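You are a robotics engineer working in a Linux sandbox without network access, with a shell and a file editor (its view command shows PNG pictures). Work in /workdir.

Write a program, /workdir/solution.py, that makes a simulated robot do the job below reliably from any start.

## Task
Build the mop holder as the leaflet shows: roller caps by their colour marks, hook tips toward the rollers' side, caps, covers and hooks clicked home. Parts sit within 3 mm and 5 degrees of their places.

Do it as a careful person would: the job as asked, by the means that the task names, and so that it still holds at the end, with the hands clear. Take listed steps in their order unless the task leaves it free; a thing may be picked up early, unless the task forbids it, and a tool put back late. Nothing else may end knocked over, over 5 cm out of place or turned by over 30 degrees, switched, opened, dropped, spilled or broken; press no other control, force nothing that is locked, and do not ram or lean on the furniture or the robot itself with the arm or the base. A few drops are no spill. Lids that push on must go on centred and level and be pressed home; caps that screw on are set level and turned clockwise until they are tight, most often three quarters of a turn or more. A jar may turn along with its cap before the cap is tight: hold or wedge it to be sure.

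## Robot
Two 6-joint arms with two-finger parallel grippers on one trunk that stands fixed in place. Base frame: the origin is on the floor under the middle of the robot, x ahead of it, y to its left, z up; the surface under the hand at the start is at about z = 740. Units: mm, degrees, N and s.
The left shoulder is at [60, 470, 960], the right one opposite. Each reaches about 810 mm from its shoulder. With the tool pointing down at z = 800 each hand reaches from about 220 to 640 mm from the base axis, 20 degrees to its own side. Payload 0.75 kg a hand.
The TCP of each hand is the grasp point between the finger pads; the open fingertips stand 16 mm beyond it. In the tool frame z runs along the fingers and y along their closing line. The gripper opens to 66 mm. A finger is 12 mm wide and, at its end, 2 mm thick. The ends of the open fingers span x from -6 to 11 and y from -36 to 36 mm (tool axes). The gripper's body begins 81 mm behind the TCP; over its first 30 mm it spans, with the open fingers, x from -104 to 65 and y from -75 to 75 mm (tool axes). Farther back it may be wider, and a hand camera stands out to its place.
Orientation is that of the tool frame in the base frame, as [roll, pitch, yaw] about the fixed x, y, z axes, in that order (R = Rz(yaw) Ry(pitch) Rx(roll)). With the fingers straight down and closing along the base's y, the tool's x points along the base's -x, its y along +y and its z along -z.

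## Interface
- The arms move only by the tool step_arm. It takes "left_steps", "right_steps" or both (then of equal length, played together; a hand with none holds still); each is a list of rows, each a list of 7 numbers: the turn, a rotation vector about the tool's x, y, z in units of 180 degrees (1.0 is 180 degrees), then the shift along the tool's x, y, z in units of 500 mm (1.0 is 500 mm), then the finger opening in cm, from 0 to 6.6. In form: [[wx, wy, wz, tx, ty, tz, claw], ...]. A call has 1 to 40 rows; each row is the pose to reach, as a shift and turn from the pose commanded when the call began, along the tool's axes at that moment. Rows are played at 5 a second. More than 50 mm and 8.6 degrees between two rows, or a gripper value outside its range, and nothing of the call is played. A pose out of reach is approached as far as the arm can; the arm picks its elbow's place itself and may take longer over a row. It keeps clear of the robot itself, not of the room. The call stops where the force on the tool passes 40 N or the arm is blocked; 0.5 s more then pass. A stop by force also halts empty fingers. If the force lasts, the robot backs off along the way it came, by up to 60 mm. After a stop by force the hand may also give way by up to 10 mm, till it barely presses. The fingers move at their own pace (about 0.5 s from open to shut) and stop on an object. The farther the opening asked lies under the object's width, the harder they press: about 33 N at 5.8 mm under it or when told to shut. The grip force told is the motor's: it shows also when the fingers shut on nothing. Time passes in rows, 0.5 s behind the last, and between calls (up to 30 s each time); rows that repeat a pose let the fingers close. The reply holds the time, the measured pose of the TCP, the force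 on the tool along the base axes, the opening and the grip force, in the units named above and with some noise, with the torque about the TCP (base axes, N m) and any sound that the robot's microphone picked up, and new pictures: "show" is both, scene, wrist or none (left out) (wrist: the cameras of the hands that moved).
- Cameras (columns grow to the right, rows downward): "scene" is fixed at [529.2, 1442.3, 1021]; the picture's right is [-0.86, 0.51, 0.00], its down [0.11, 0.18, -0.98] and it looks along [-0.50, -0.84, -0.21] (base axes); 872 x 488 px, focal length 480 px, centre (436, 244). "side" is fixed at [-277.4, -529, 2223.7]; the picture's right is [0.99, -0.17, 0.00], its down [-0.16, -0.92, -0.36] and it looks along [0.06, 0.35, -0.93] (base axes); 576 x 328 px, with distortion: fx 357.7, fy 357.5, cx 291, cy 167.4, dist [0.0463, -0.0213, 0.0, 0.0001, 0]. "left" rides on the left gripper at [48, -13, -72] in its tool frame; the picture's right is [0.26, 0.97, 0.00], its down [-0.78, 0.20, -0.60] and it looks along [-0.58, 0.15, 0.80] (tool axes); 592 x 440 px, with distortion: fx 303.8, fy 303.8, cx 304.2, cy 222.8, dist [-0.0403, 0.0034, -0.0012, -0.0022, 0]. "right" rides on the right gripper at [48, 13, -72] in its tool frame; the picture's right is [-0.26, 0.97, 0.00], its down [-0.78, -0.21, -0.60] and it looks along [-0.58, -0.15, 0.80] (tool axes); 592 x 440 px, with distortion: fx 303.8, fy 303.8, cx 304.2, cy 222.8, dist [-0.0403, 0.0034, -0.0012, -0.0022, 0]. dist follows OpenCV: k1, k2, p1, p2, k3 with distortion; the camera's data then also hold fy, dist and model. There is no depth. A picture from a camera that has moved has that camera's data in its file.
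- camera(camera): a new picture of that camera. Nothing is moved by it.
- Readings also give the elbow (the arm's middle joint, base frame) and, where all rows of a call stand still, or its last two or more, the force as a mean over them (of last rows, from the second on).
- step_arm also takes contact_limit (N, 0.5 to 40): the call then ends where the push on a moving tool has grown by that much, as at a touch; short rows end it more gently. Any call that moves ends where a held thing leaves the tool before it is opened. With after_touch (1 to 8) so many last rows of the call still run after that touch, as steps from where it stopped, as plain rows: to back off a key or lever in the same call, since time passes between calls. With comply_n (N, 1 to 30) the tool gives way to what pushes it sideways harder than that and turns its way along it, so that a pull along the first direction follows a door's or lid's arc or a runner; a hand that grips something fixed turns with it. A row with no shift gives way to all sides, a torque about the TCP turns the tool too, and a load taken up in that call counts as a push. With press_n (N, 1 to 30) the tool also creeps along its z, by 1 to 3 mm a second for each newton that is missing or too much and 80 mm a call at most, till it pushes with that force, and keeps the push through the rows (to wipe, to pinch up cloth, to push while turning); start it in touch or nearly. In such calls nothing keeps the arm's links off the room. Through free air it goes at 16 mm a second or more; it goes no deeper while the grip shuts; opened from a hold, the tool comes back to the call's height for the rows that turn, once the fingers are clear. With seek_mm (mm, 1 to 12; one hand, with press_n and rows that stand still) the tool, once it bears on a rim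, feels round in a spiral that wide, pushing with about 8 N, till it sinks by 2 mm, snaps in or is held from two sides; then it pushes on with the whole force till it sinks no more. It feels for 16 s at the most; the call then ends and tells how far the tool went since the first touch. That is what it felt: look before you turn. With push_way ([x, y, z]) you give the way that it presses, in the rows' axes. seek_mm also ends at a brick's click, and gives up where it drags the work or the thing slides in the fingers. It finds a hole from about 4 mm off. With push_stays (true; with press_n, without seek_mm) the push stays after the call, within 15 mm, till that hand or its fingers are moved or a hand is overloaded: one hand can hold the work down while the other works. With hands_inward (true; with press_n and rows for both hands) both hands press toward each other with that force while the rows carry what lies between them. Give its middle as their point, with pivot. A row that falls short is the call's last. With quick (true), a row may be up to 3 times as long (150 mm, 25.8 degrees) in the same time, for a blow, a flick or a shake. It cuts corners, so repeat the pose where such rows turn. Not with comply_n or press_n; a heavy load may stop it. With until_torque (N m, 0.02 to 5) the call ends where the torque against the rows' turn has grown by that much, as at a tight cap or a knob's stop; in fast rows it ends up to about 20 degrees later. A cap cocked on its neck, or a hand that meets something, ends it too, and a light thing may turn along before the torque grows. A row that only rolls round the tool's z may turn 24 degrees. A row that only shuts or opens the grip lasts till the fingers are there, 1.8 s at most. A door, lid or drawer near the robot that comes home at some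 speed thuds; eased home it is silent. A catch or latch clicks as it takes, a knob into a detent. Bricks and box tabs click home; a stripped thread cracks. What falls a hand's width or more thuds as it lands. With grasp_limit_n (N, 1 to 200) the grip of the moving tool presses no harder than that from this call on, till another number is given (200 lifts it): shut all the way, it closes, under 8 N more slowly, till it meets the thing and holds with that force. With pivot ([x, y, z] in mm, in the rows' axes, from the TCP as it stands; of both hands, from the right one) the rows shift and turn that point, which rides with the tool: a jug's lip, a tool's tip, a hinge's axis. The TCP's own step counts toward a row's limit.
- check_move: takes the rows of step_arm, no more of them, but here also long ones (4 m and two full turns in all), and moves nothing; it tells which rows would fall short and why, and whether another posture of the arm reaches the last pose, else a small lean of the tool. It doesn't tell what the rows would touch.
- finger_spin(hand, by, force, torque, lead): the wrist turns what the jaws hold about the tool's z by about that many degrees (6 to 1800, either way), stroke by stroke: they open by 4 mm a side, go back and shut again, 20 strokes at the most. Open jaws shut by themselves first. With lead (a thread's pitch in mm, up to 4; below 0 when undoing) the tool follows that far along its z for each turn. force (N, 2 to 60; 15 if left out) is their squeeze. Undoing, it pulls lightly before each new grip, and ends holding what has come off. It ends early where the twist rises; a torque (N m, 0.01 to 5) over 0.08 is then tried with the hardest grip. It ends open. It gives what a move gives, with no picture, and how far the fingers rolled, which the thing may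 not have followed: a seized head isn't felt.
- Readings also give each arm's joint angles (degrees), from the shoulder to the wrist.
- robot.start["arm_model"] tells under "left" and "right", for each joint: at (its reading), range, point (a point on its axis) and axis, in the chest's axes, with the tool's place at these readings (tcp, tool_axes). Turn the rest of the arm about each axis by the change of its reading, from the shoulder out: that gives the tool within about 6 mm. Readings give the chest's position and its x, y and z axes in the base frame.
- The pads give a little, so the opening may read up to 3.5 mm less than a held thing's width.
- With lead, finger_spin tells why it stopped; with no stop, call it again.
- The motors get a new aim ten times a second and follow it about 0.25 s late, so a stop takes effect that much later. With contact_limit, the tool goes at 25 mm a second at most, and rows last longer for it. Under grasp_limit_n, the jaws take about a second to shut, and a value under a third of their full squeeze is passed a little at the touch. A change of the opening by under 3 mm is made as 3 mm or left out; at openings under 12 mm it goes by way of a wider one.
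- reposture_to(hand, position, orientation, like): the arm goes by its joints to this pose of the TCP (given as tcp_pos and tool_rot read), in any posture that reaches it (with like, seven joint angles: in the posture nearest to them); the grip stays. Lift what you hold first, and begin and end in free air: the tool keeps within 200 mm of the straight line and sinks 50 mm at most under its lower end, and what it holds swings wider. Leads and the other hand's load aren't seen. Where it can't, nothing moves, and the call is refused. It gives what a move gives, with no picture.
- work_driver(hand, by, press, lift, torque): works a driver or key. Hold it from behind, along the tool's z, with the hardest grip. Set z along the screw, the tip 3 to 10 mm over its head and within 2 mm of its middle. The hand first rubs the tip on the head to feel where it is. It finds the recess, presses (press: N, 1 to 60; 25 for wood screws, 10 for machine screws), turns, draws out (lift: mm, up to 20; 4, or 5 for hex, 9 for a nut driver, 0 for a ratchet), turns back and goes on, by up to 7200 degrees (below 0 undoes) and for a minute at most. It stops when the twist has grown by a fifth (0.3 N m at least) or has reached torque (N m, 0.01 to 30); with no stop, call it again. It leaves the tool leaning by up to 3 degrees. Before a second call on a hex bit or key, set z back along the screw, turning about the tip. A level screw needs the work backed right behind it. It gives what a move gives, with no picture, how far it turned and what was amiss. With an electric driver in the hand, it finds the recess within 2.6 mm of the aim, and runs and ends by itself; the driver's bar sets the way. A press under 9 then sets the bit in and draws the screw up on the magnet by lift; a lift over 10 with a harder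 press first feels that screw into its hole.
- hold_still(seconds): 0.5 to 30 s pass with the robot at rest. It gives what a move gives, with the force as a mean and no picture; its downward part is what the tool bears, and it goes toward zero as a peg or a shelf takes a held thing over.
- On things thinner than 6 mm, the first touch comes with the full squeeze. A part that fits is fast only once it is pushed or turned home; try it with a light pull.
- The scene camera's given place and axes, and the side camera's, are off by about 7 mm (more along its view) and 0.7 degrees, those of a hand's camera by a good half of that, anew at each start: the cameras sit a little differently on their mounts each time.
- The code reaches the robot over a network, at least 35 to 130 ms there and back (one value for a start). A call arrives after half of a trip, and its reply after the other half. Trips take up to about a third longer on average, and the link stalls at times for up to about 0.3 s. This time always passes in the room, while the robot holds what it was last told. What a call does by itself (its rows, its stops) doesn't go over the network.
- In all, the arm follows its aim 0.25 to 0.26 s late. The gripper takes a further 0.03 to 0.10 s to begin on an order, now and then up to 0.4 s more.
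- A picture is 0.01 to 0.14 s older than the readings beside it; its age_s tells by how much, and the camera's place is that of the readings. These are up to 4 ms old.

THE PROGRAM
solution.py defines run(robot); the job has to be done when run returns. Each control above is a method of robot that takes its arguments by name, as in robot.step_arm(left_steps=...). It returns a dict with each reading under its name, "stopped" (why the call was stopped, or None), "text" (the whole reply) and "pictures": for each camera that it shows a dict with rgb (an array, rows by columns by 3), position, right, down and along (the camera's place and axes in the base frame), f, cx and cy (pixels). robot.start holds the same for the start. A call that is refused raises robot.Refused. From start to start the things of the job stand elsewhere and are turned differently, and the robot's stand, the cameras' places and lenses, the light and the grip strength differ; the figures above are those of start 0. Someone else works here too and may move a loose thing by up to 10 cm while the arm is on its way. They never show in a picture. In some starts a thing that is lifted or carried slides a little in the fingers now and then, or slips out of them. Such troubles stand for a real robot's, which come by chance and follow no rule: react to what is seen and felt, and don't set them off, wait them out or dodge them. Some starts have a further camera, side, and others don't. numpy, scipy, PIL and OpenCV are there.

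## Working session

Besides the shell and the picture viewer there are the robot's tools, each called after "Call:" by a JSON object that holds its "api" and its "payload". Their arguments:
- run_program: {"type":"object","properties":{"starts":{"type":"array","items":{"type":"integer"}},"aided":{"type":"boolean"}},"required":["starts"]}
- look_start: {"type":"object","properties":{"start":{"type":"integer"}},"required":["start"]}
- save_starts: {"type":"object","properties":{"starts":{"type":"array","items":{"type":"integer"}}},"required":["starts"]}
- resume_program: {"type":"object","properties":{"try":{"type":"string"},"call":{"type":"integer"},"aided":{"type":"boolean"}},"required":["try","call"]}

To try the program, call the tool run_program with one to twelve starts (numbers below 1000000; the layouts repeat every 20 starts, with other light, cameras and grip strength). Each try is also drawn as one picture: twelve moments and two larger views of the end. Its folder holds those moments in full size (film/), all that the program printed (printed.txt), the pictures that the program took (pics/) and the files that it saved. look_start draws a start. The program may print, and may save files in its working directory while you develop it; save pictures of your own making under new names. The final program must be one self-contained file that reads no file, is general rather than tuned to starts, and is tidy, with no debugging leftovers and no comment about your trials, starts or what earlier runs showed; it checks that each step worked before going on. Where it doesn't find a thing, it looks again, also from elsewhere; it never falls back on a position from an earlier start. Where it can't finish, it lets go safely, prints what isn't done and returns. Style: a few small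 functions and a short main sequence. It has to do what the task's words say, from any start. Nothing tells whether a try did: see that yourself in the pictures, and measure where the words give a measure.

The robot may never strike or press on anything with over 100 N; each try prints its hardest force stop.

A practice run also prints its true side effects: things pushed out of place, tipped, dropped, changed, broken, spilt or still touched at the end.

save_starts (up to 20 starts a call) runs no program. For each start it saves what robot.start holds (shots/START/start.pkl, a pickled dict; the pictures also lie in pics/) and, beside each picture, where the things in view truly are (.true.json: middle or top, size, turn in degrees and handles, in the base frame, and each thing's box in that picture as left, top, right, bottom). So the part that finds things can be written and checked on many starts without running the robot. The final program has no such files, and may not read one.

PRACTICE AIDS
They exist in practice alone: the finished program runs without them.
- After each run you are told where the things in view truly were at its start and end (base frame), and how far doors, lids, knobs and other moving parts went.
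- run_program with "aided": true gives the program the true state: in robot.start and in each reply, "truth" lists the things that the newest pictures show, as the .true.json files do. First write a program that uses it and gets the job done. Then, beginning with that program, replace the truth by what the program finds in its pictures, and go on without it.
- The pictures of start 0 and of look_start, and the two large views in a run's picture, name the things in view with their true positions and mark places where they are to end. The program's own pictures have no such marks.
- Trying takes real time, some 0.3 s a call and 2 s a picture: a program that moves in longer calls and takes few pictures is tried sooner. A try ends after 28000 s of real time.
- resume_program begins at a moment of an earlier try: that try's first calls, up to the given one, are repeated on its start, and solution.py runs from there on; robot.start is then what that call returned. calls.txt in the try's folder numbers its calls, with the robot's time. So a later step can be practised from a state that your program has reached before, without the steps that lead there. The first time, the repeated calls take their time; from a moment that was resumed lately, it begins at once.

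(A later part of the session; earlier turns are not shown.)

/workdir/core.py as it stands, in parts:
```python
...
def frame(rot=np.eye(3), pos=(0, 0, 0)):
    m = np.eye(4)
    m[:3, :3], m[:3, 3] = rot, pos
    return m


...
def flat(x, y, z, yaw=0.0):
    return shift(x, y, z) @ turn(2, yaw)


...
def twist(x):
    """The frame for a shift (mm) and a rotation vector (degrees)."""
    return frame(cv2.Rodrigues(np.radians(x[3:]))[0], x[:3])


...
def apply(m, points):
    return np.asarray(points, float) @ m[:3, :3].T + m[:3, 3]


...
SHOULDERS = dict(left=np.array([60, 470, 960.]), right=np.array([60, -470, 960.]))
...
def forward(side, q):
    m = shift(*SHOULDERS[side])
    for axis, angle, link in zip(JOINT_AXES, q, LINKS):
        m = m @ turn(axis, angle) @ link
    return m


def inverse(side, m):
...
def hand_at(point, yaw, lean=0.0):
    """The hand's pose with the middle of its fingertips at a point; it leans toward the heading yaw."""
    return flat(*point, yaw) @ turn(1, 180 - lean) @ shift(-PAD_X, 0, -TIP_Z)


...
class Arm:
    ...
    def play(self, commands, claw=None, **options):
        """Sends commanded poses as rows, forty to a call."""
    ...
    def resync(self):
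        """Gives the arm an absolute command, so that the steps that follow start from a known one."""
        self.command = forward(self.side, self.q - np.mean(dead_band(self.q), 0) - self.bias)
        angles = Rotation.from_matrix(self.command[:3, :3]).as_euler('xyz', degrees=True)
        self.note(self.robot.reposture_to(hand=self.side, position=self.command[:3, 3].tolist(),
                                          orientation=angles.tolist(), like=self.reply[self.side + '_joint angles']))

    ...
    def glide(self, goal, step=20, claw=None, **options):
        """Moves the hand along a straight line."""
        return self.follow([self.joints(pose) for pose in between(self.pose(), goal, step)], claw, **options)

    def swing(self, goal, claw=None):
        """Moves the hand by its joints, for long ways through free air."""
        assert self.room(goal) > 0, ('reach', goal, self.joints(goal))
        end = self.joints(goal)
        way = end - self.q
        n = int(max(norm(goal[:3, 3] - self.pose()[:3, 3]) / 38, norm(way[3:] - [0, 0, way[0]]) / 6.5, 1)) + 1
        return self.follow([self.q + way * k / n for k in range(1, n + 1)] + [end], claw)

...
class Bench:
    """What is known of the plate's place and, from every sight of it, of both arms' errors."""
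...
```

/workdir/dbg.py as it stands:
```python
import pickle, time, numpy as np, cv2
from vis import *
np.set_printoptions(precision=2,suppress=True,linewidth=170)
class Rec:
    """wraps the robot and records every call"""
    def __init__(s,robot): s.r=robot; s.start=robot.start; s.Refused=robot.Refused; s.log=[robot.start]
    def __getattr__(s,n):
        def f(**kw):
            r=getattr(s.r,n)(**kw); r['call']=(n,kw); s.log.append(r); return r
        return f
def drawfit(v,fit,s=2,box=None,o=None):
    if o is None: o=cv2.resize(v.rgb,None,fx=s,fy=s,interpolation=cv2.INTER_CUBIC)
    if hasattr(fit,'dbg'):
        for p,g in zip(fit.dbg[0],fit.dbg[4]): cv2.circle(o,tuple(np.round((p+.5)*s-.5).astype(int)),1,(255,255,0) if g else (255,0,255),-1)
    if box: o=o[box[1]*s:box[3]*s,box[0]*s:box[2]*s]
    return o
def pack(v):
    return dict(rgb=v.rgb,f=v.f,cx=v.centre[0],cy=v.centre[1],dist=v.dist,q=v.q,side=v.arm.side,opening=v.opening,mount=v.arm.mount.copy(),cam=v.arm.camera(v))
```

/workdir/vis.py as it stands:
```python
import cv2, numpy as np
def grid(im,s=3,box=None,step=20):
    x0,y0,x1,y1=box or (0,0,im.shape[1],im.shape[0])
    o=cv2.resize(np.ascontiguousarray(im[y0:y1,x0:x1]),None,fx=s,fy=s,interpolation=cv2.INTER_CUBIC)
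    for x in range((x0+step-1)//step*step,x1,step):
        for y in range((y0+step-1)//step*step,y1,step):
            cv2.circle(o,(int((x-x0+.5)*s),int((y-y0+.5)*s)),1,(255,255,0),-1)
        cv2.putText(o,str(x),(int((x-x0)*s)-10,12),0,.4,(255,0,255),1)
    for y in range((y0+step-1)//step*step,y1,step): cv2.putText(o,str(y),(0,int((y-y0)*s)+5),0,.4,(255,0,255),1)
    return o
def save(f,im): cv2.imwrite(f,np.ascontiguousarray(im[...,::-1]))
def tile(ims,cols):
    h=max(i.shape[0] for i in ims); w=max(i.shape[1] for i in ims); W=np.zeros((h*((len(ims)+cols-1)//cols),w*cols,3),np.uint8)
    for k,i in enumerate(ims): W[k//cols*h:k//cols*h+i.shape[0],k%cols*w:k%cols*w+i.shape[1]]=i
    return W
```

View /workdir/runs/010_start0/sheet.png

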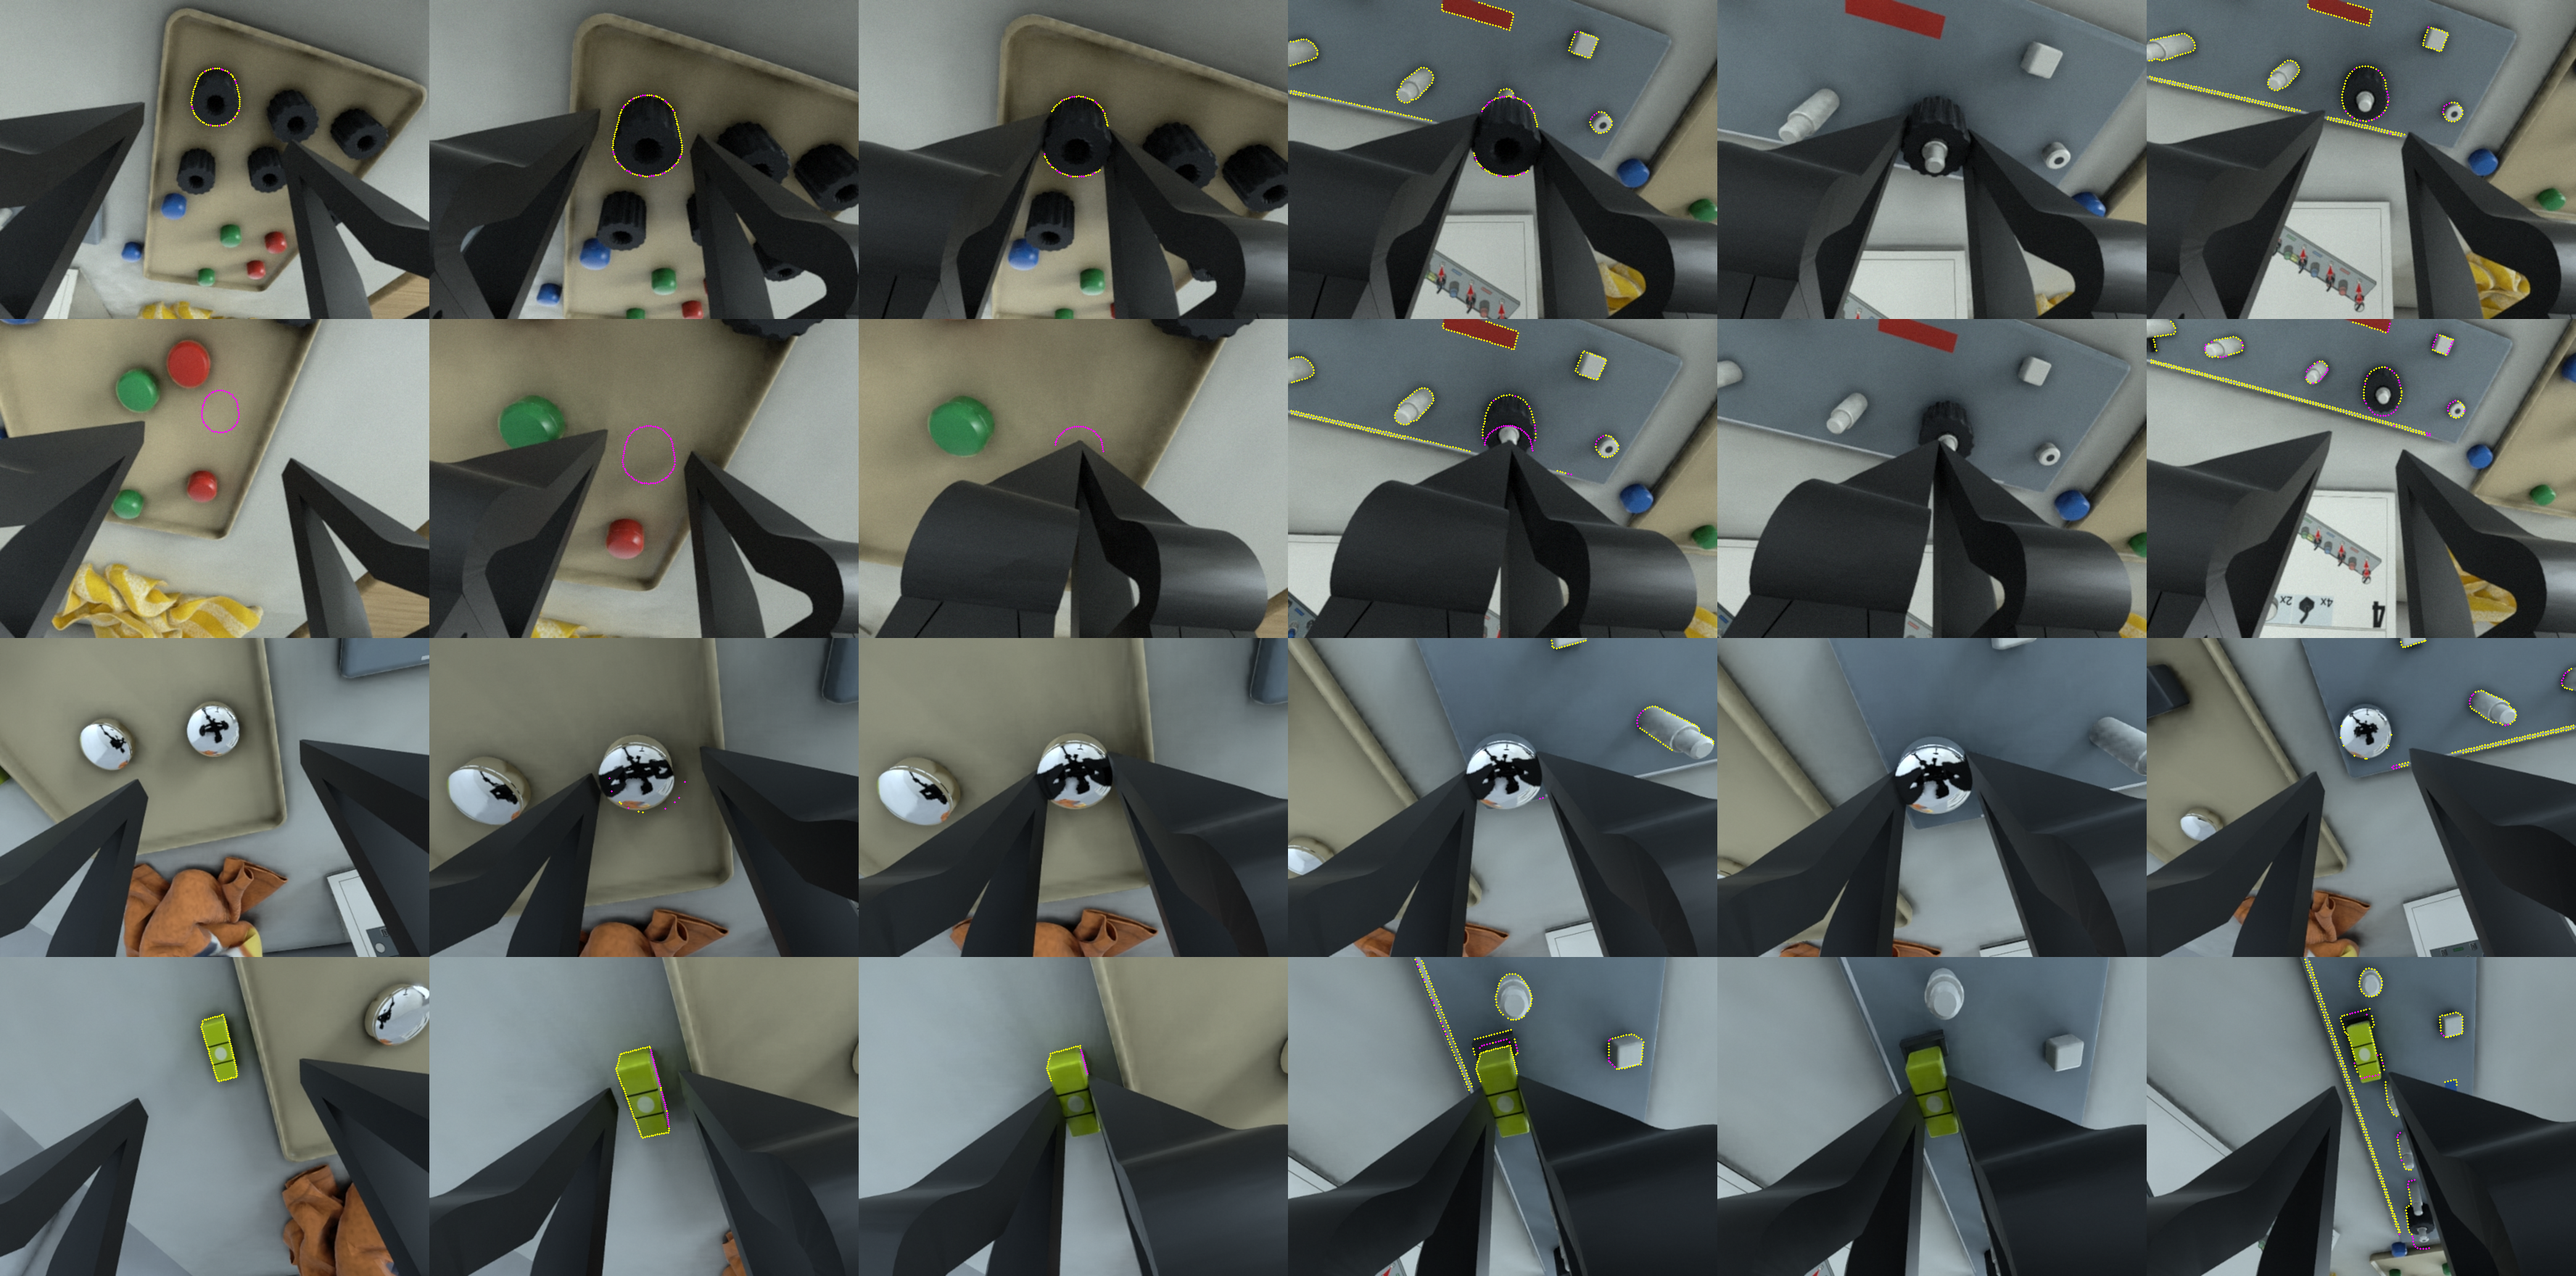

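```bash
cd /workdir
cat > t4.py <<'E'
import pickle,sys
from core import *
from dbg import *
log,shots,st=pickle.load(open('runs/010_start0/log.pkl','rb'))
def read(r,s): return frame(Rotation.from_euler('xyz',r[s+'_tool_rot'],degrees=True).as_matrix(),r[s+'_tcp_pos'])
cmd={s:read(log[0],s) for s in SHOULDERS}; q={s:inverse(s,cmd[s]) for s in SHOULDERS}; t=0
for r in log[1:]:
    n,kw=r['call']
    if n=='camera': print('cam'); continue
    if n=='reposture_to': s=kw['hand']; new=frame(Rotation.from_euler('xyz',kw['orientation'],degrees=True).as_matrix(),kw['position']); k=0
    else:
        s='left' if 'left_steps' in kw else 'right'; row=np.array(kw[s+'_steps'][-1]); new=cmd[s]@twist(np.r_[row[3:6]*500,row[:3]*180]); k=len(kw[s+'_steps'])
    if r['stopped']: new=read(r,s)
    qn=inverse(s,read(r,s)); c=inverse(s,new); dc=c-inverse(s,cmd[s])
    if 30<r['clock']<46 or 64<r['clock']<77 or 150<r['clock']<166:
        f=lambda x:' '.join('%5.2f'%np.clip(y,-9.9,9.9) for y in x[:5])
        print('%5.1f %2d dc %s | dq %s | q-c %s'%(r['clock'],k,f(dc),f(qn-q[s]),f(qn-c)), qn[1:3].round())
    cmd[s]=new; q[s]=qn
E
python t4.py | uniq
```

```text
cam
 31.4  4 dc  0.00 -9.90 -2.66 -0.11  9.90 | dq  0.03 -9.90 -1.87  0.17  9.90 | q-c  0.00  1.99  0.64 -0.01 -0.36 [ 11. 122.]
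 33.6  8 dc -0.26  9.90 -9.90 -0.33  9.90 | dq  0.02  9.90 -9.90 -0.28  9.90 | q-c  0.28  0.42  0.80  0.04 -0.05 [51. 49.]
 35.0  4 dc  0.00  1.94  2.79  0.40 -4.72 | dq -0.01  2.29  1.47  0.19 -3.99 | q-c  0.27  0.77 -0.52 -0.17  0.69 [53. 51.]
cam
 36.0  1 dc  0.00  0.25  0.16  0.01 -0.42 | dq -0.02  0.33 -0.14 -0.00 -0.20 | q-c  0.25  0.86 -0.82 -0.18  0.91 [54. 51.]
 36.8  1 dc -0.01 -2.45 -0.37  0.01  0.13 | dq -0.04 -0.19  0.68  0.13 -0.79 | q-c  0.23  3.12  0.24 -0.05 -0.01 [54. 51.]
 37.6  1 dc  0.01 -0.19 -0.48 -0.28  0.29 | dq -0.13 -0.15 -0.02 -0.00  0.03 | q-c  0.08  3.16  0.69  0.22 -0.27 [53. 51.]
 38.4  1 dc  0.28 -0.12  0.92  0.01 -0.00 | dq  0.06 -0.13 -0.11 -0.13  0.53 | q-c -0.15  3.15 -0.34  0.08  0.26 [53. 51.]
 39.2  1 dc  0.00  2.50 -0.01  0.29 -0.60 | dq  0.03 -0.03  0.66  0.27 -1.08 | q-c -0.12  0.62  0.34  0.06 -0.23 [53. 52.]
 40.0  1 dc -0.01 -2.62 -0.63 -0.38  0.44 | dq -0.02 -0.07 -0.67 -0.08  0.68 | q-c -0.13  3.17  0.29  0.36  0.01 [53. 51.]
 40.8  1 dc  0.01  2.56  0.84 -0.04 -0.44 | dq  0.05  0.25 -0.03 -0.29 -0.20 | q-c -0.09  0.85 -0.58  0.11  0.25 [53. 51.]
 41.6  1 dc  0.00 -2.56 -0.06  0.36  0.45 | dq  0.02  0.01  0.00  0.10  0.48 | q-c -0.08  3.42 -0.51 -0.16  0.28 [54. 51.]
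 45.1 15 dc  0.00  5.41  1.34 -0.01 -4.97 | dq  0.01  2.40  1.84  0.10 -4.81 | q-c -0.06  0.41 -0.01 -0.04  0.43 [56. 53.]
cam
 64.8  4 dc  0.00 -9.19 -2.32  0.39  9.90 | dq -0.03 -9.10 -1.30  0.13  9.90 | q-c  0.01  2.15  0.99 -0.02 -0.69 [ 21. 108.]
 67.2  9 dc -9.90  9.90 -9.90  0.10  9.90 | dq -9.90  9.90 -9.90  0.16  9.90 | q-c  0.05  0.66  0.26  0.04 -0.06 [50. 48.]
 69.2  7 dc  0.32  3.23  5.16 -0.37 -8.21 | dq  0.15  3.05  4.55 -0.32 -7.58 | q-c -0.12  0.47 -0.35  0.09  0.57 [53. 52.]
 70.0  1 dc -0.32  0.05 -0.00  0.32 -0.12 | dq -0.17  0.18  0.15  0.22 -0.41 | q-c  0.03  0.60 -0.20 -0.01  0.29 [53. 52.]
cam
 71.1  1 dc  0.31  0.20  0.28 -0.01 -0.51 | dq -0.04  0.42  0.48  0.02 -0.48 | q-c -0.32  0.82 -0.00  0.01  0.32 [54. 53.]
 71.9  1 dc  0.00 -2.65 -0.80 -0.26 -0.02 | dq  0.18 -0.11 -0.49 -0.19 -0.24 | q-c -0.15  3.36  0.31  0.08  0.10 [54. 52.]
 72.8  1 dc -0.33  0.05  0.74  0.36  0.60 | dq  0.02 -0.41  0.54  0.01  0.30 | q-c  0.21  2.90  0.11 -0.26 -0.20 [53. 53.]
 73.8  1 dc  0.00  2.49 -0.61 -0.01 -0.67 | dq -0.02 -0.01 -0.01  0.19 -0.63 | q-c  0.19  0.40  0.72 -0.06 -0.16 [53. 53.]
 74.6  1 dc -0.00  0.02 -0.03 -0.33  0.61 | dq -0.04  0.07 -0.03 -0.14  0.11 | q-c  0.15  0.45  0.72  0.13 -0.66 [53. 53.]
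 75.4  1 dc  0.00 -0.03  0.05  0.29 -0.05 | dq -0.02  0.01 -0.05  0.09  0.39 | q-c  0.13  0.49  0.61 -0.07 -0.22 [53. 53.]
 76.2  1 dc -0.00  0.00  0.01 -0.30 -0.47 | dq  0.00 -0.04  0.08 -0.08 -0.11 | q-c  0.14  0.44  0.69  0.15  0.14 [53. 53.]
cam
153.5 16 dc  9.90  9.90 -9.90 -0.00  9.90 | dq  9.90  9.90 -9.90  0.34  9.90 | q-c -0.35 -0.07  1.49 -0.01 -0.27 [39. 73.]
155.7  8 dc  0.03  5.64  2.57 -0.23 -8.06 | dq  0.17  5.81  1.55 -0.32 -7.71 | q-c -0.21  0.09  0.46 -0.10  0.08 [45. 75.]
156.5  1 dc -0.33 -2.34 -0.71 -0.07  0.45 | dq  0.03  0.05 -0.65 -0.23  0.67 | q-c  0.15  2.48  0.52 -0.27  0.30 [45. 74.]
157.3  1 dc  0.00  2.44  0.77  0.37 -0.38 | dq -0.02  0.31  0.03  0.48 -0.19 | q-c  0.12  0.35 -0.22 -0.16  0.48 [45. 74.]
158.1  1 dc -0.01 -2.41 -0.08 -0.42  0.46 | dq -0.03  0.02  0.05 -0.26  0.40 | q-c  0.11  2.79 -0.08 -0.00  0.42 [45. 74.]
158.9  1 dc  0.00  0.07 -0.14 -0.02 -0.42 | dq -0.02 -0.02 -0.05  0.01  0.07 | q-c  0.08  2.70  0.01  0.02  0.91 [45. 74.]
159.7  1 dc -0.00  0.00 -0.01  0.00  0.01 | dq -0.00 -0.08  0.07  0.00 -0.13 | q-c  0.08  2.61  0.09  0.03  0.77 [45. 74.]
cam
160.7  1 dc -0.05  2.55  0.40  0.39 -0.84 | dq  0.01  0.25  0.21  0.09 -1.09 | q-c  0.14  0.31 -0.10 -0.27  0.51 [45. 75.]
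161.5  1 dc -0.00 -2.39  0.15 -0.29  0.42 | dq -0.14  0.10  0.27 -0.02  0.04 | q-c  0.00  2.80  0.02 -0.00  0.14 [45. 75.]
162.3  1 dc  0.29  0.03 -0.76  0.33  0.06 | dq  0.02 -0.13  0.14  0.34 -0.13 | q-c -0.26  2.64  0.92 -0.00 -0.05 [45. 75.]
163.1  1 dc  0.01 -0.05  0.09 -0.47 -0.11 | dq  0.10 -0.08 -0.25 -0.55 -0.18 | q-c -0.16  2.61  0.58 -0.08 -0.12 [45. 75.]
163.9  1 dc -0.29  0.00  0.76  0.40  0.16 | dq  0.01 -0.00  0.31  0.07  0.05 | q-c  0.13  2.60  0.13 -0.41 -0.23 [45. 75.]
164.7  1 dc  0.02 -0.03 -0.71 -0.07 -0.09 | dq -0.17 -0.03 -0.19  0.33  0.22 | q-c -0.06  2.61  0.65 -0.02  0.09 [45. 75.]
165.9  3 dc  0.32  3.04  0.76 -0.35 -1.12 | dq  0.26  0.22  0.21 -0.40 -0.93 | q-c -0.12 -0.21  0.10 -0.07  0.27 [45. 75.]
cam
```

```bash
cd /workdir; cat > solution.py <<'E'
import sys; sys.path.insert(0,'/workdir')
from core import *
from dbg import *
def run(robot):
    B=Bench(robot); L,R=B.arms
    for a in (L,R): a.resync()
    R.swing(hand_at((300,-380,950),0)); a=L
    a.swing(hand_at((400,30,900),0)); a.glide(hand_at((400,30,850),0),6)
    f=lambda x:' '.join('%5.2f'%y for y in x)
    c=inverse('left',a.command); q0=a.q; c0=c.copy()
    for k in range(4): a.play([a.command]); print('hold',f(a.q-q0),'|',f(a.q-c))
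    for j in (0,2,3,4):
        print('joint',j)
        for d in [.1]*7+[-.1]*9+[0,0,.6,0,0,-.4,0,0]:
            c[j]+=d; a.play([forward('left',c)]); print('%5.2f'%(c[j]-c0[j]),'|',f(a.q-q0),'| %5.2f'%(a.q-c)[j])
    print('joint 1')
    for d in [.1]*3+[-2.2,0,0,2.2,0,0]:
        j=1;c[j]+=d; a.play([forward('left',c)]); print('%5.2f'%(c[j]-c0[j]),'|',f(a.q-q0),'| %5.2f'%(a.q-c)[j])
E
```

```text
(no output)
```

Call:
{"api": "run_program", "payload": {"starts": [2], "aided": true}}

```text
start 2: the program ran to its end; ended at 95 s after 114 calls; force stops 0; side effects: none; picture: runs/011_start2/film.png
truly, at the start (base frame, mm): mop holder plate middle [475.0, -92.0, 763.0], turned -78.0 degrees; rubber roller middle [316.0, 311.0, 756.0], turned -2.0 degrees; rubber roller middle [339.0, 267.0, 756.0], turned 96.0 degrees; rubber roller middle [323.0, 199.0, 756.0], turned 37.0 degrees; rubber roller middle [393.0, 323.0, 756.0], turned 96.0 degrees; rubber roller middle [398.0, 273.0, 756.0], turned 96.0 degrees; rubber roller middle [404.0, 224.0, 756.0], turned 96.0 degrees; spirit level middle [535.0, -502.0, 751.0], turned -94.0 degrees; red roller cap middle [550.0, 323.0, 752.0], turned -148.0 degrees; red roller cap middle [472.0, 332.0, 752.0], turned 96.0 degrees; blue roller cap middle [543.0, 239.0, 752.0], turned 96.0 degrees; blue roller cap middle [441.0, 243.0, 752.0], turned -2.0 degrees; green roller cap middle [580.0, 277.0, 752.0], turned 97.0 degrees; green roller cap middle [478.0, 282.0, 752.0], turned 96.0 degrees; cloth hook middle [340.0, -396.0, 755.0], turned 21.0 degrees; cloth hook middle [350.0, -453.0, 755.0], turned -149.0 degrees
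truly, at the end (base frame, mm): mop holder plate middle [475.0, -92.0, 763.0], turned -78.0 degrees; rubber roller middle [316.0, 311.0, 756.0], turned -2.0 degrees; rubber roller middle [339.0, 267.0, 756.0], turned 96.0 degrees; rubber roller middle [323.0, 199.0, 756.0], turned 37.0 degrees; rubber roller middle [393.0, 323.0, 756.0], turned 96.0 degrees; rubber roller middle [398.0, 273.0, 756.0], turned 96.0 degrees; rubber roller middle [404.0, 224.0, 756.0], turned 96.0 degrees; spirit level middle [535.0, -502.0, 751.0], turned -94.0 degrees; red roller cap middle [550.0, 323.0, 752.0], turned -148.0 degrees; red roller cap middle [472.0, 332.0, 752.0], turned 96.0 degrees; blue roller cap middle [543.0, 239.0, 752.0], turned 96.0 degrees; blue roller cap middle [441.0, 243.0, 752.0], turned -2.0 degrees; green roller cap middle [580.0, 277.0, 752.0], turned 97.0 degrees; green roller cap middle [478.0, 282.0, 752.0], turned 96.0 degrees; cloth hook middle [340.0, -396.0, 755.0], turned 21.0 degrees; cloth hook middle [350.0, -453.0, 755.0], turned -149.0 degrees
1  0.54  0.00  0.50  0.09 -0.07 |  0.17
 0.30 |  0.21  0.58 -0.08  0.50  0.14 -0.07 |  0.27
 0.20 |  0.21  0.53 -0.02  0.50  0.12 -0.07 |  0.37
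 0.10 |  0.19  0.56 -0.02 -0.01  0.11 -0.10 | -0.04
-0.00 |  0.20  0.59 -0.11 -0.01  0.16 -0.10 |  0.06
-0.10 |  0.20  0.59 -0.11 -0.01  0.16 -0.10 |  0.16
-0.20 |  0.20  0.60 -0.10 -0.01  0.14 -0.10 |  0.26
-0.20 |  0.19  0.62 -0.14 -0.01  0.16 -0.11 |  0.26
-0.20 |  0.19  0.62 -0.14 -0.01  0.16 -0.11 |  0.26
 0.40 |  0.19  0.56 -0.13  0.35  0.19 -0.17 |  0.02
 0.40 |  0.20  0.55 -0.07  0.35  0.14 -0.16 |  0.02
 0.40 |  0.19  0.54 -0.03  0.35  0.11 -0.17 |  0.02
-0.00 |  0.20  0.65 -0.13 -0.15  0.10 -0.07 | -0.08
-0.00 |  0.19  0.62 -0.05 -0.15  0.05 -0.18 | -0.08
-0.00 |  0.19  0.63 -0.04 -0.15  0.04 -0.18 | -0.08
joint 4
 0.10 |  0.16  0.67 -0.11 -0.09  0.13 -0.22 |  0.03
 0.20 |  0.22  0.59  0.31 -0.19  0.01 -0.14 | -0.19
 0.30 |  0.20  0.64  0.25 -0.13  0.09 -0.17 | -0.21
 0.40 |  0.20  0.62  0.30 -0.13  0.06 -0.17 | -0.34
 0.50 |  0.20  0.63  0.24 -0.17  0.40 -0.16 | -0.10
 0.60 |  0.20  0.66  0.15 -0.17  0.45 -0.16 | -0.15
 0.70 |  0.21  0.69  0.29 -0.18  0.43 -0.14 | -0.27
 0.60 |  0.21  0.69  0.29 -0.18  0.43 -0.14 | -0.17
 0.50 |  0.21  0.69  0.29 -0.18  0.43 -0.14 | -0.07
 0.40 |  0.19  0.58  0.29 -0.15  0.25 -0.18 | -0.15
 0.30 |  0.19  0.61  0.19 -0.15  0.32 -0.18 |  0.02
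 0.20 |  0.20  0.59 -0.02 -0.19  0.34 -0.17 |  0.14
 0.10 |  0.20  0.62 -0.11 -0.19  0.39 -0.17 |  0.29
 0.00 |  0.20  0.62 -0.11 -0.19  0.39 -0.17 |  0.39
-0.10 |  0.18  0.58 -0.03 -0.11  0.29 -0.20 |  0.39
-0.20 |  0.21  0.63 -0.32 -0.15  0.31 -0.17 |  0.51
-0.20 |  0.20  0.64 -0.31 -0.14  0.14 -0.18 |  0.34
-0.20 |  0.20  0.65 -0.30 -0.14  0.13 -0.18 |  0.33
 0.40 |  0.20  0.68  0.19 -0.13  0.11 -0.17 | -0.29
 0.40 |  0.23  0.70  0.22 -0.21  0.13 -0.12 | -0.27
 0.40 |  0.23  0.70  0.23 -0.21  0.11 -0.12 | -0.29
 0.00 |  0.24  0.68  0.27 -0.21  0.09 -0.12 |  0.09
 0.00 |  0.24  0.71  0.17 -0.21  0.16 -0.12 |  0.16
 0.00 |  0.21  0.62  0.13 -0.17  0.01 -0.16 |  0.01
joint 1
 0.10 |  0.22  0.64  0.09 -0.17  0.03 -0.15 |  1.00
 0.20 |  0.22  0.69  0.40 -0.17 -0.32 -0.14 |  0.95
 0.30 |  0.23  0.67  0.59 -0.17 -0.50 -0.14 |  0.83
-1.90 |  0.22  0.49  0.47 -0.13  0.02 -0.15 |  2.86
-1.90 |  0.23  0.44  0.35 -0.19  0.11 -0.13 |  2.80
-1.90 |  0.21  0.40  0.34 -0.11  0.10 -0.17 |  2.76
 0.30 |  0.23  0.37  0.59 -0.15 -0.33 -0.14 |  0.53
 0.30 |  0.21  0.45  0.73 -0.09 -0.48 -0.17 |  0.61
 0.30 |  0.21  0.45  0.74 -0.09 -0.49 -0.17 |  0.61
```

```bash
cd /workdir; cut -c1-230 runs/011_start2/printed.txt
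```

```text
hold  0.01 -0.00  0.08 -0.00 -0.08  0.01 | -0.17  0.46  0.38  0.07 -0.08  0.05
hold  0.02  0.02  0.11 -0.08 -0.06 -0.06 | -0.15  0.48  0.40 -0.01 -0.06 -0.02
hold  0.01  0.09  0.03 -0.02  0.02 -0.09 | -0.16  0.55  0.33  0.05  0.02 -0.05
hold  0.02  0.07  0.09 -0.02 -0.03 -0.08 | -0.16  0.53  0.39  0.05 -0.03 -0.04
joint 0
 0.10 |  0.08  0.04  0.19 -0.02 -0.09 -0.02 | -0.19
 0.20 |  0.18  0.10  0.14 -0.02 -0.10 -0.01 | -0.19
 0.30 |  0.32  0.06  0.31 -0.02 -0.23 -0.08 | -0.15
 0.40 |  0.38  0.04  0.41 -0.02 -0.31 -0.01 | -0.19
 0.50 |  0.50  0.12  0.29 -0.10 -0.20  0.12 | -0.17
 0.60 |  0.64  0.13  0.37 -0.04 -0.22  0.04 | -0.14
 0.70 |  0.70  0.20  0.34 -0.04 -0.26  0.01 | -0.17
 0.60 |  0.71  0.18  0.39 -0.04 -0.29  0.02 | -0.06
 0.50 |  0.71  0.14  0.55 -0.04 -0.41 -0.08 |  0.04
 0.40 |  0.73  0.17  0.51 -0.12 -0.34 -0.05 |  0.15
 0.30 |  0.71  0.18  0.51 -0.12 -0.35 -0.07 |  0.24
 0.20 |  0.62  0.16  0.53 -0.12 -0.35  0.05 |  0.25
 0.10 |  0.51  0.16  0.52 -0.12 -0.34  0.03 |  0.23
 0.00 |  0.42  0.15  0.56 -0.12 -0.38  0.04 |  0.24
-0.10 |  0.26  0.12  0.23 -0.10 -0.16 -0.02 |  0.19
-0.20 |  0.16  0.11  0.23 -0.10 -0.13 -0.02 |  0.18
-0.20 |  0.15  0.13  0.18 -0.10 -0.11 -0.03 |  0.18
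-0.20 |  0.14  0.13  0.18 -0.10 -0.11 -0.05 |  0.16
 0.40 |  0.49  0.30 -0.09 -0.18  0.05  0.12 | -0.08
 0.40 |  0.50  0.29 -0.03 -0.18 -0.00  0.13 | -0.08
 0.40 |  0.51  0.29 -0.01 -0.18 -0.02  0.14 | -0.06
 0.00 |  0.50  0.28  0.03 -0.18 -0.05  0.13 |  0.33
 0.00 |  0.47  0.25  0.10 -0.18 -0.09  0.10 |  0.30
 0.00 |  0.46  0.26  0.10 -0.18 -0.10  0.09 |  0.28
joint 2
 0.10 |  0.45  0.25  0.15 -0.18 -0.13  0.08 |  0.34
 0.20 |  0.39  0.32  0.39 -0.13 -0.22  0.01 |  0.48
 0.30 |  0.21  0.39  0.25  0.07 -0.06 -0.20 |  0.25
 0.40 |  0.21  0.40  0.26  0.07 -0.08 -0.20 |  0.16
 0.50 |  0.20  0.39  0.31  0.07 -0.12 -0.21 |  0.11
 0.60 |  0.25  0.45  0.13 -0.13  0.41 -0.12 | -0.18
 0.70 |  0.25  0.43  0.16 -0.13  0.39 -0.13 | -0.24
 0.60 |  0.25  0.45  0.13 -0.13  0.41 -0.12 | -0.18
 0.50 |  0.25  0.45  0.13 -0.13  0.41 -0.12 | -0.08
 0.40 |  0.25  0.49  0.05 -0.13  0.44 -0.12 | -0.05
 0.30 |  0.23  0.41  0.69 -0.11 -0.26 -0.14 |  0.69
 0.20 |  0.23  0.41  0.70 -0.11 -0.27 -0.14 |  0.79
 0.10 |  0.22  0.43  0.65 -0.11 -0.24 -0.15 |  0.84
 0.00 |  0.21  0.32  0.33 -0.14 -0.17 -0.16 |  0.62
-0.10 |  0.22  0.42  0.14 -0.15  0.06 -0.15 |  0.54
-0.20 |  0.21  0.44  0.10 -0.15  0.08 -0.16 |  0.60
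-0.20 |  0.23  0.36  0.25 -0.22 -0.07 -0.13 |  0.74
-0.20 |  0.21  0.34  0.28 -0.14 -0.15 -0.17 |  0.78
 0.40 |  0.22  0.41  0.34 -0.14 -0.26 -0.16 |  0.23
 0.40 |  0.24  0.44  0.32 -0.22 -0.21 -0.12 |  0.21
 0.40 |  0.23  0.43  0.36 -0.22 -0.24 -0.13 |  0.26
 0.00 |  0.23  0.48  0.11 -0.15  0.03 -0.14 |  0.41
 0.00 |  0.24  0.48 -0.14 -0.22  0.21 -0.12 |  0.15
 0.00 |  0.21  0.45 -0.11 -0.14  0.14 -0.16 |  0.18
joint 3
 0.10 |  0.21  0.46 -0.10 -0.14  0.13 -0.16 | -0.17
 0.20 |  0.23  0.44  0.03  0.17 -0.09 -0.19 |  0.04
 0.30 |  0.24  0.47  0.01  0.17 -0.10 -0.19 | -0.06
 0.40 |  0.22  0.51 -0.04  0.23 -0.02 -0.22 | -0.10
 0.50 |  0.22  0.52 -0.03  0.23 -0.03 -0.22 | -0.20
 0.60 |  0.22  0.54 -0.00  0.23 -0.08 -0.22 | -0.30
 0.70 |  0.21  0.64 -0.10  0.58  0.03 -0.09 | -0.05
 0.60 |  0.21  0.60 -0.01  0.58 -0.02 -0.09 |  0.05
 0.50 |  0.20  0.61 -0.09  0.56  0.20 -0.10 |  0.13
 0.40 |  0.21  0.54  0.00  0.50  0.09 -0.07 |  0.17
 0.30 |  0.21  0.58 -0.08  0.50  0.14 -0.07 |  0.27
 0.20 |  0.21  0.53 -0.02  0.50  0.12 -0.07 |  0.37
 0.10 |  0.19  0.56 -0.02 -0.01  0.11 -0.10 | -0.04
-0.00 |  0.20  0.59 -0.11 -0.01  0.16 -0.10 |  0.06
-0.10 |  0.20  0.59 -0.11 -0.01  0.16 -0.10 |  0.16
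-0.20 |  0.20  0.60 -0.10 -0.01  0.14 -0.10 |  0.26
-0.20 |  0.19  0.62 -0.14 -0.01  0.16 -0.11 |  0.26
-0.20 |  0.19  0.62 -0.14 -0.01  0.16 -0.11 |  0.26
 0.40 |  0.19  0.56 -0.13  0.35  0.19 -0.17 |  0.02
 0.40 |  0.20  0.55 -0.07  0.35  0.14 -0.16 |  0.02
 0.40 |  0.19  0.54 -0.03  0.35  0.11 -0.17 |  0.02
-0.00 |  0.20  0.65 -0.13 -0.15  0.10 -0.07 | -0.08
-0.00 |  0.19  0.62 -0.05 -0.15  0.05 -0.18 | -0.08
-0.00 |  0.19  0.63 -0.04 -0.15  0.04 -0.18 | -0.08
joint 4
 0.10 |  0.16  0.67 -0.11 -0.09  0.13 -0.22 |  0.03
 0.20 |  0.22  0.59  0.31 -0.19  0.01 -0.14 | -0.19
 0.30 |  0.20  0.64  0.25 -0.13  0.09 -0.17 | -0.21
 0.40 |  0.20  0.62  0.30 -0.13  0.06 -0.17 | -0.34
 0.50 |  0.20  0.63  0.24 -0.17  0.40 -0.16 | -0.10
 0.60 |  0.20  0.66  0.15 -0.17  0.45 -0.16 | -0.15
 0.70 |  0.21  0.69  0.29 -0.18  0.43 -0.14 | -0.27
 0.60 |  0.21  0.69  0.29 -0.18  0.43 -0.14 | -0.17
 0.50 |  0.21  0.69  0.29 -0.18  0.43 -0.14 | -0.07
 0.40 |  0.19  0.58  0.29 -0.15  0.25 -0.18 | -0.15
 0.30 |  0.19  0.61  0.19 -0.15  0.32 -0.18 |  0.02
 0.20 |  0.20  0.59 -0.02 -0.19  0.34 -0.17 |  0.14
 0.10 |  0.20  0.62 -0.11 -0.19  0.39 -0.17 |  0.29
 0.00 |  0.20  0.62 -0.11 -0.19  0.39 -0.17 |  0.39
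-0.10 |  0.18  0.58 -0.03 -0.11  0.29 -0.20 |  0.39
-0.20 |  0.21  0.63 -0.32 -0.15  0.31 -0.17 |  0.51
-0.20 |  0.20  0.64 -0.31 -0.14  0.14 -0.18 |  0.34
-0.20 |  0.20  0.65 -0.30 -0.14  0.13 -0.18 |  0.33
 0.40 |  0.20  0.68  0.19 -0.13  0.11 -0.17 | -0.29
 0.40 |  0.23  0.70  0.22 -0.21  0.13 -0.12 | -0.27
 0.40 |  0.23  0.70  0.23 -0.21  0.11 -0.12 | -0.29
 0.00 |  0.24  0.68  0.27 -0.21  0.09 -0.12 |  0.09
 0.00 |  0.24  0.71  0.17 -0.21  0.16 -0.12 |  0.16
 0.00 |  0.21  0.62  0.13 -0.17  0.01 -0.16 |  0.01
joint 1
 0.10 |  0.22  0.64  0.09 -0.17  0.03 -0.15 |  1.00
 0.20 |  0.22  0.69  0.40 -0.17 -0.32 -0.14 |  0.95
 0.30 |  0.23  0.67  0.59 -0.17 -0.50 -0.14 |  0.83
-1.90 |  0.22  0.49  0.47 -0.13  0.02 -0.15 |  2.86
-1.90 |  0.23  0.44  0.35 -0.19  0.11 -0.13 |  2.80
-1.90 |  0.21  0.40  0.34 -0.11  0.10 -0.17 |  2.76
 0.30 |  0.23  0.37  0.59 -0.15 -0.33 -0.14 |  0.53
 0.30 |  0.21  0.45  0.73 -0.09 -0.48 -0.17 |  0.61
 0.30 |  0.21  0.45  0.74 -0.09 -0.49 -0.17 |  0.61
```

```bash
cd /workdir; cat > solution.py <<'E'
import sys; sys.path.insert(0,'/workdir')
from core import *
from dbg import *
def run(robot):
    B=Bench(robot); L,R=B.arms
    for a in (L,R): a.resync()
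    R.swing(hand_at((300,-380,950),0)); a=L
    a.swing(hand_at((400,30,900),0)); a.glide(hand_at((400,30,850),0),6)
    f=lambda x:' '.join('%5.2f'%y for y in x)
    c=inverse('left',a.command); q0=a.q; c0=c.copy(); J=lambda: np.array(a.reply['left_joint angles'])[[0,1,3,4,5]]; j0=J(); T=inv(flat(*a.read[:3,3],a.q[0])); p0=apply(T,a.command[:3,3])
    print(q0,j0)
    for j in (2,4):
        print('joint',j)
        for d in [.1]*7+[-.1]*9+[0,0,.6,0,0,-.4,0,0]:
            c[j]+=d; a.play([forward('left',c)]); print('%5.2f'%(c[j]-c0[j]),'|',f((a.q-q0)[:5]),'|',f(J()-j0),'|',f(apply(T,a.read[:3,3])),'|',f(apply(T,a.command[:3,3])-p0))
    print(robot.check_move(left_steps=[[0,0,0,.001,0,0,6.6]])['text'])
    print(robot.check_move(left_steps=[[0,0,0,-1,0,0,6.6]])['text'])
E
```

```text
(no output)
```

Call:
{"api": "run_program", "payload": {"starts": [2], "aided": true}}

```text
start 2: the program ran to its end; ended at 47 s after 55 calls; force stops 0; side effects: none; picture: runs/012_start2/film.png
truly, at the start (base frame, mm): mop holder plate middle [475.0, -92.0, 763.0], turned -78.0 degrees; rubber roller middle [316.0, 311.0, 756.0], turned -2.0 degrees; rubber roller middle [339.0, 267.0, 756.0], turned 96.0 degrees; rubber roller middle [323.0, 199.0, 756.0], turned 37.0 degrees; rubber roller middle [393.0, 323.0, 756.0], turned 96.0 degrees; rubber roller middle [398.0, 273.0, 756.0], turned 96.0 degrees; rubber roller middle [404.0, 224.0, 756.0], turned 96.0 degrees; spirit level middle [535.0, -502.0, 751.0], turned -94.0 degrees; red roller cap middle [550.0, 323.0, 752.0], turned -148.0 degrees; red roller cap middle [472.0, 332.0, 752.0], turned 96.0 degrees; blue roller cap middle [543.0, 239.0, 752.0], turned 96.0 degrees; blue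 roller cap middle [441.0, 243.0, 752.0], turned -2.0 degrees; green roller cap middle [580.0, 277.0, 752.0], turned 97.0 degrees; green roller cap middle [478.0, 282.0, 752.0], turned 96.0 degrees; cloth hook middle [340.0, -396.0, 755.0], turned 21.0 degrees; cloth hook middle [350.0, -453.0, 755.0], turned -149.0 degrees
truly, at the end (base frame, mm): mop holder plate middle [475.0, -92.0, 763.0], turned -78.0 degrees; rubber roller middle [316.0, 311.0, 756.0], turned -2.0 degrees; rubber roller middle [339.0, 267.0, 756.0], turned 96.0 degrees; rubber roller middle [323.0, 199.0, 756.0], turned 37.0 degrees; rubber roller middle [393.0, 323.0, 756.0], turned 96.0 degrees; rubber roller middle [398.0, 273.0, 756.0], turned 96.0 degrees; rubber roller middle [404.0, 224.0, 756.0], turned 96.0 degrees; spirit level middle [535.0, -502.0, 751.0], turned -94.0 degrees; red roller cap middle [550.0, 323.0, 752.0], turned -148.0 degrees; red roller cap middle [472.0, 332.0, 752.0], turned 96.0 degrees; blue roller cap middle [543.0, 239.0, 752.0], turned 96.0 degrees; blue roller cap middle [441.0, 243.0, 752.0], turned -2.0 degrees; green roller cap middle [580.0, 277.0, 752.0], turned 97.0 degrees; green roller cap middle [478.0, 282.0, 752.0], turned 96.0 degrees; cloth hook middle [340.0, -396.0, 755.0], turned 21.0 degrees; cloth hook middle [350.0, -453.0, 755.0], turned -149.0 degrees
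 | -0.07  0.26  1.39  0.32 -0.76 |  0.10  0.40  1.20 -0.30 -0.60 | -3.89  0.39 -9.70 | -1.39 -0.00 -0.01
 0.50 | -0.04  0.20  1.49  0.26 -0.88 |  0.10  0.40  1.20 -0.30 -0.60 | -3.83  0.47 -9.60 | -1.74 -0.00 -0.01
 0.60 | -0.04  0.23  1.41  0.26 -0.83 |  0.00  0.40  1.10 -0.30 -0.60 | -3.69  0.48 -9.50 | -2.09 -0.00 -0.01
 0.70 | -0.05  0.21  1.41  0.28 -0.45 |  0.00  0.40  1.10 -0.30 -0.20 | -4.97  0.47 -9.30 | -2.44 -0.00 -0.01
 0.60 | -0.05  0.25  1.32  0.28 -0.40 |  0.00  0.40  1.10 -0.30 -0.20 | -4.83  0.49 -9.20 | -2.09 -0.00 -0.01
 0.50 | -0.02  0.31  0.90  0.24 -0.25 |  0.00  0.40  0.70 -0.30 -0.10 | -3.57  0.64 -7.60 | -1.74 -0.00 -0.01
 0.40 | -0.03  0.39  0.58  0.24 -0.01 |  0.00  0.40  0.60 -0.30  0.10 | -3.13  0.55 -6.70 | -1.39 -0.00 -0.01
 0.30 | -0.03  0.26  0.80  0.28 -0.39 |  0.00  0.40  0.50 -0.30 -0.20 | -2.57  0.62 -6.70 | -1.05 -0.00 -0.01
 0.20 | -0.03  0.27  0.81  0.28 -0.41 |  0.00  0.40  0.60 -0.30 -0.20 | -2.57  0.62 -6.80 | -0.70 -0.00 -0.01
 0.10 | -0.03  0.29  0.78  0.28 -0.39 |  0.00  0.40  0.60 -0.30 -0.20 | -2.50  0.70 -6.80 | -0.35 -0.00 -0.00
 0.00 |  0.02  0.39  0.64  0.17 -0.65 |  0.00  0.40  0.50 -0.30 -0.50 | -1.16  0.79 -7.10 | -0.00 -0.00 -0.00
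-0.10 |  0.03  0.38  0.70  0.17 -0.70 |  0.00  0.40  0.60 -0.30 -0.50 | -1.24  0.85 -7.30 |  0.35  0.00  0.00
-0.20 |  0.01  0.46  0.56  0.23 -0.57 |  0.00  0.40  0.60 -0.30 -0.60 | -1.24  0.85 -7.40 |  0.70  0.00  0.01
-0.20 |  0.01  0.45  0.63  0.23 -0.62 |  0.00  0.40  0.60 -0.30 -0.60 | -1.32  0.91 -7.60 |  0.70  0.00  0.01
-0.20 | -0.00  0.32  0.91  0.23 -0.77 |  0.00  0.40  0.60 -0.30 -0.60 | -1.80  0.78 -7.80 |  0.70  0.00  0.01
 0.40 |  0.00  0.39  1.29  0.24 -0.72 |  0.00  0.50  1.10 -0.30 -0.60 | -3.80  0.83 -10.40 | -1.39 -0.00 -0.01
 0.40 | -0.00  0.35  1.38  0.24 -0.77 |  0.00  0.50  1.20 -0.30 -0.60 | -3.94  0.81 -10.50 | -1.39 -0.00 -0.01
 0.40 |  0.00  0.33  1.43  0.24 -0.81 |  0.00  0.50  1.20 -0.30 -0.60 | -4.02  0.87 -10.60 | -1.39 -0.00 -0.01
 0.00 |  0.01  0.37  1.17  0.19 -0.80 |  0.00  0.50  1.00 -0.30 -0.60 | -2.94  0.79 -9.60 | -0.00 -0.00 -0.00
 0.00 |  0.01  0.42  1.03  0.19 -0.71 |  0.00  0.50  1.00 -0.30 -0.60 | -2.72  0.74 -9.40 | -0.00 -0.00 -0.00
 0.00 |  0.02  0.43  0.99  0.19 -0.68 |  0.00  0.50  0.90 -0.30 -0.60 | -2.66  0.82 -9.30 |  0.00 -0.00 -0.00
every row is in reach
left hand would fall short: row 1 (row 1: joint 2 at its end (1 is at the shoulder); short by 441.0 mm and 0.0 degrees; no clear posture reaches the last pose from here)
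```

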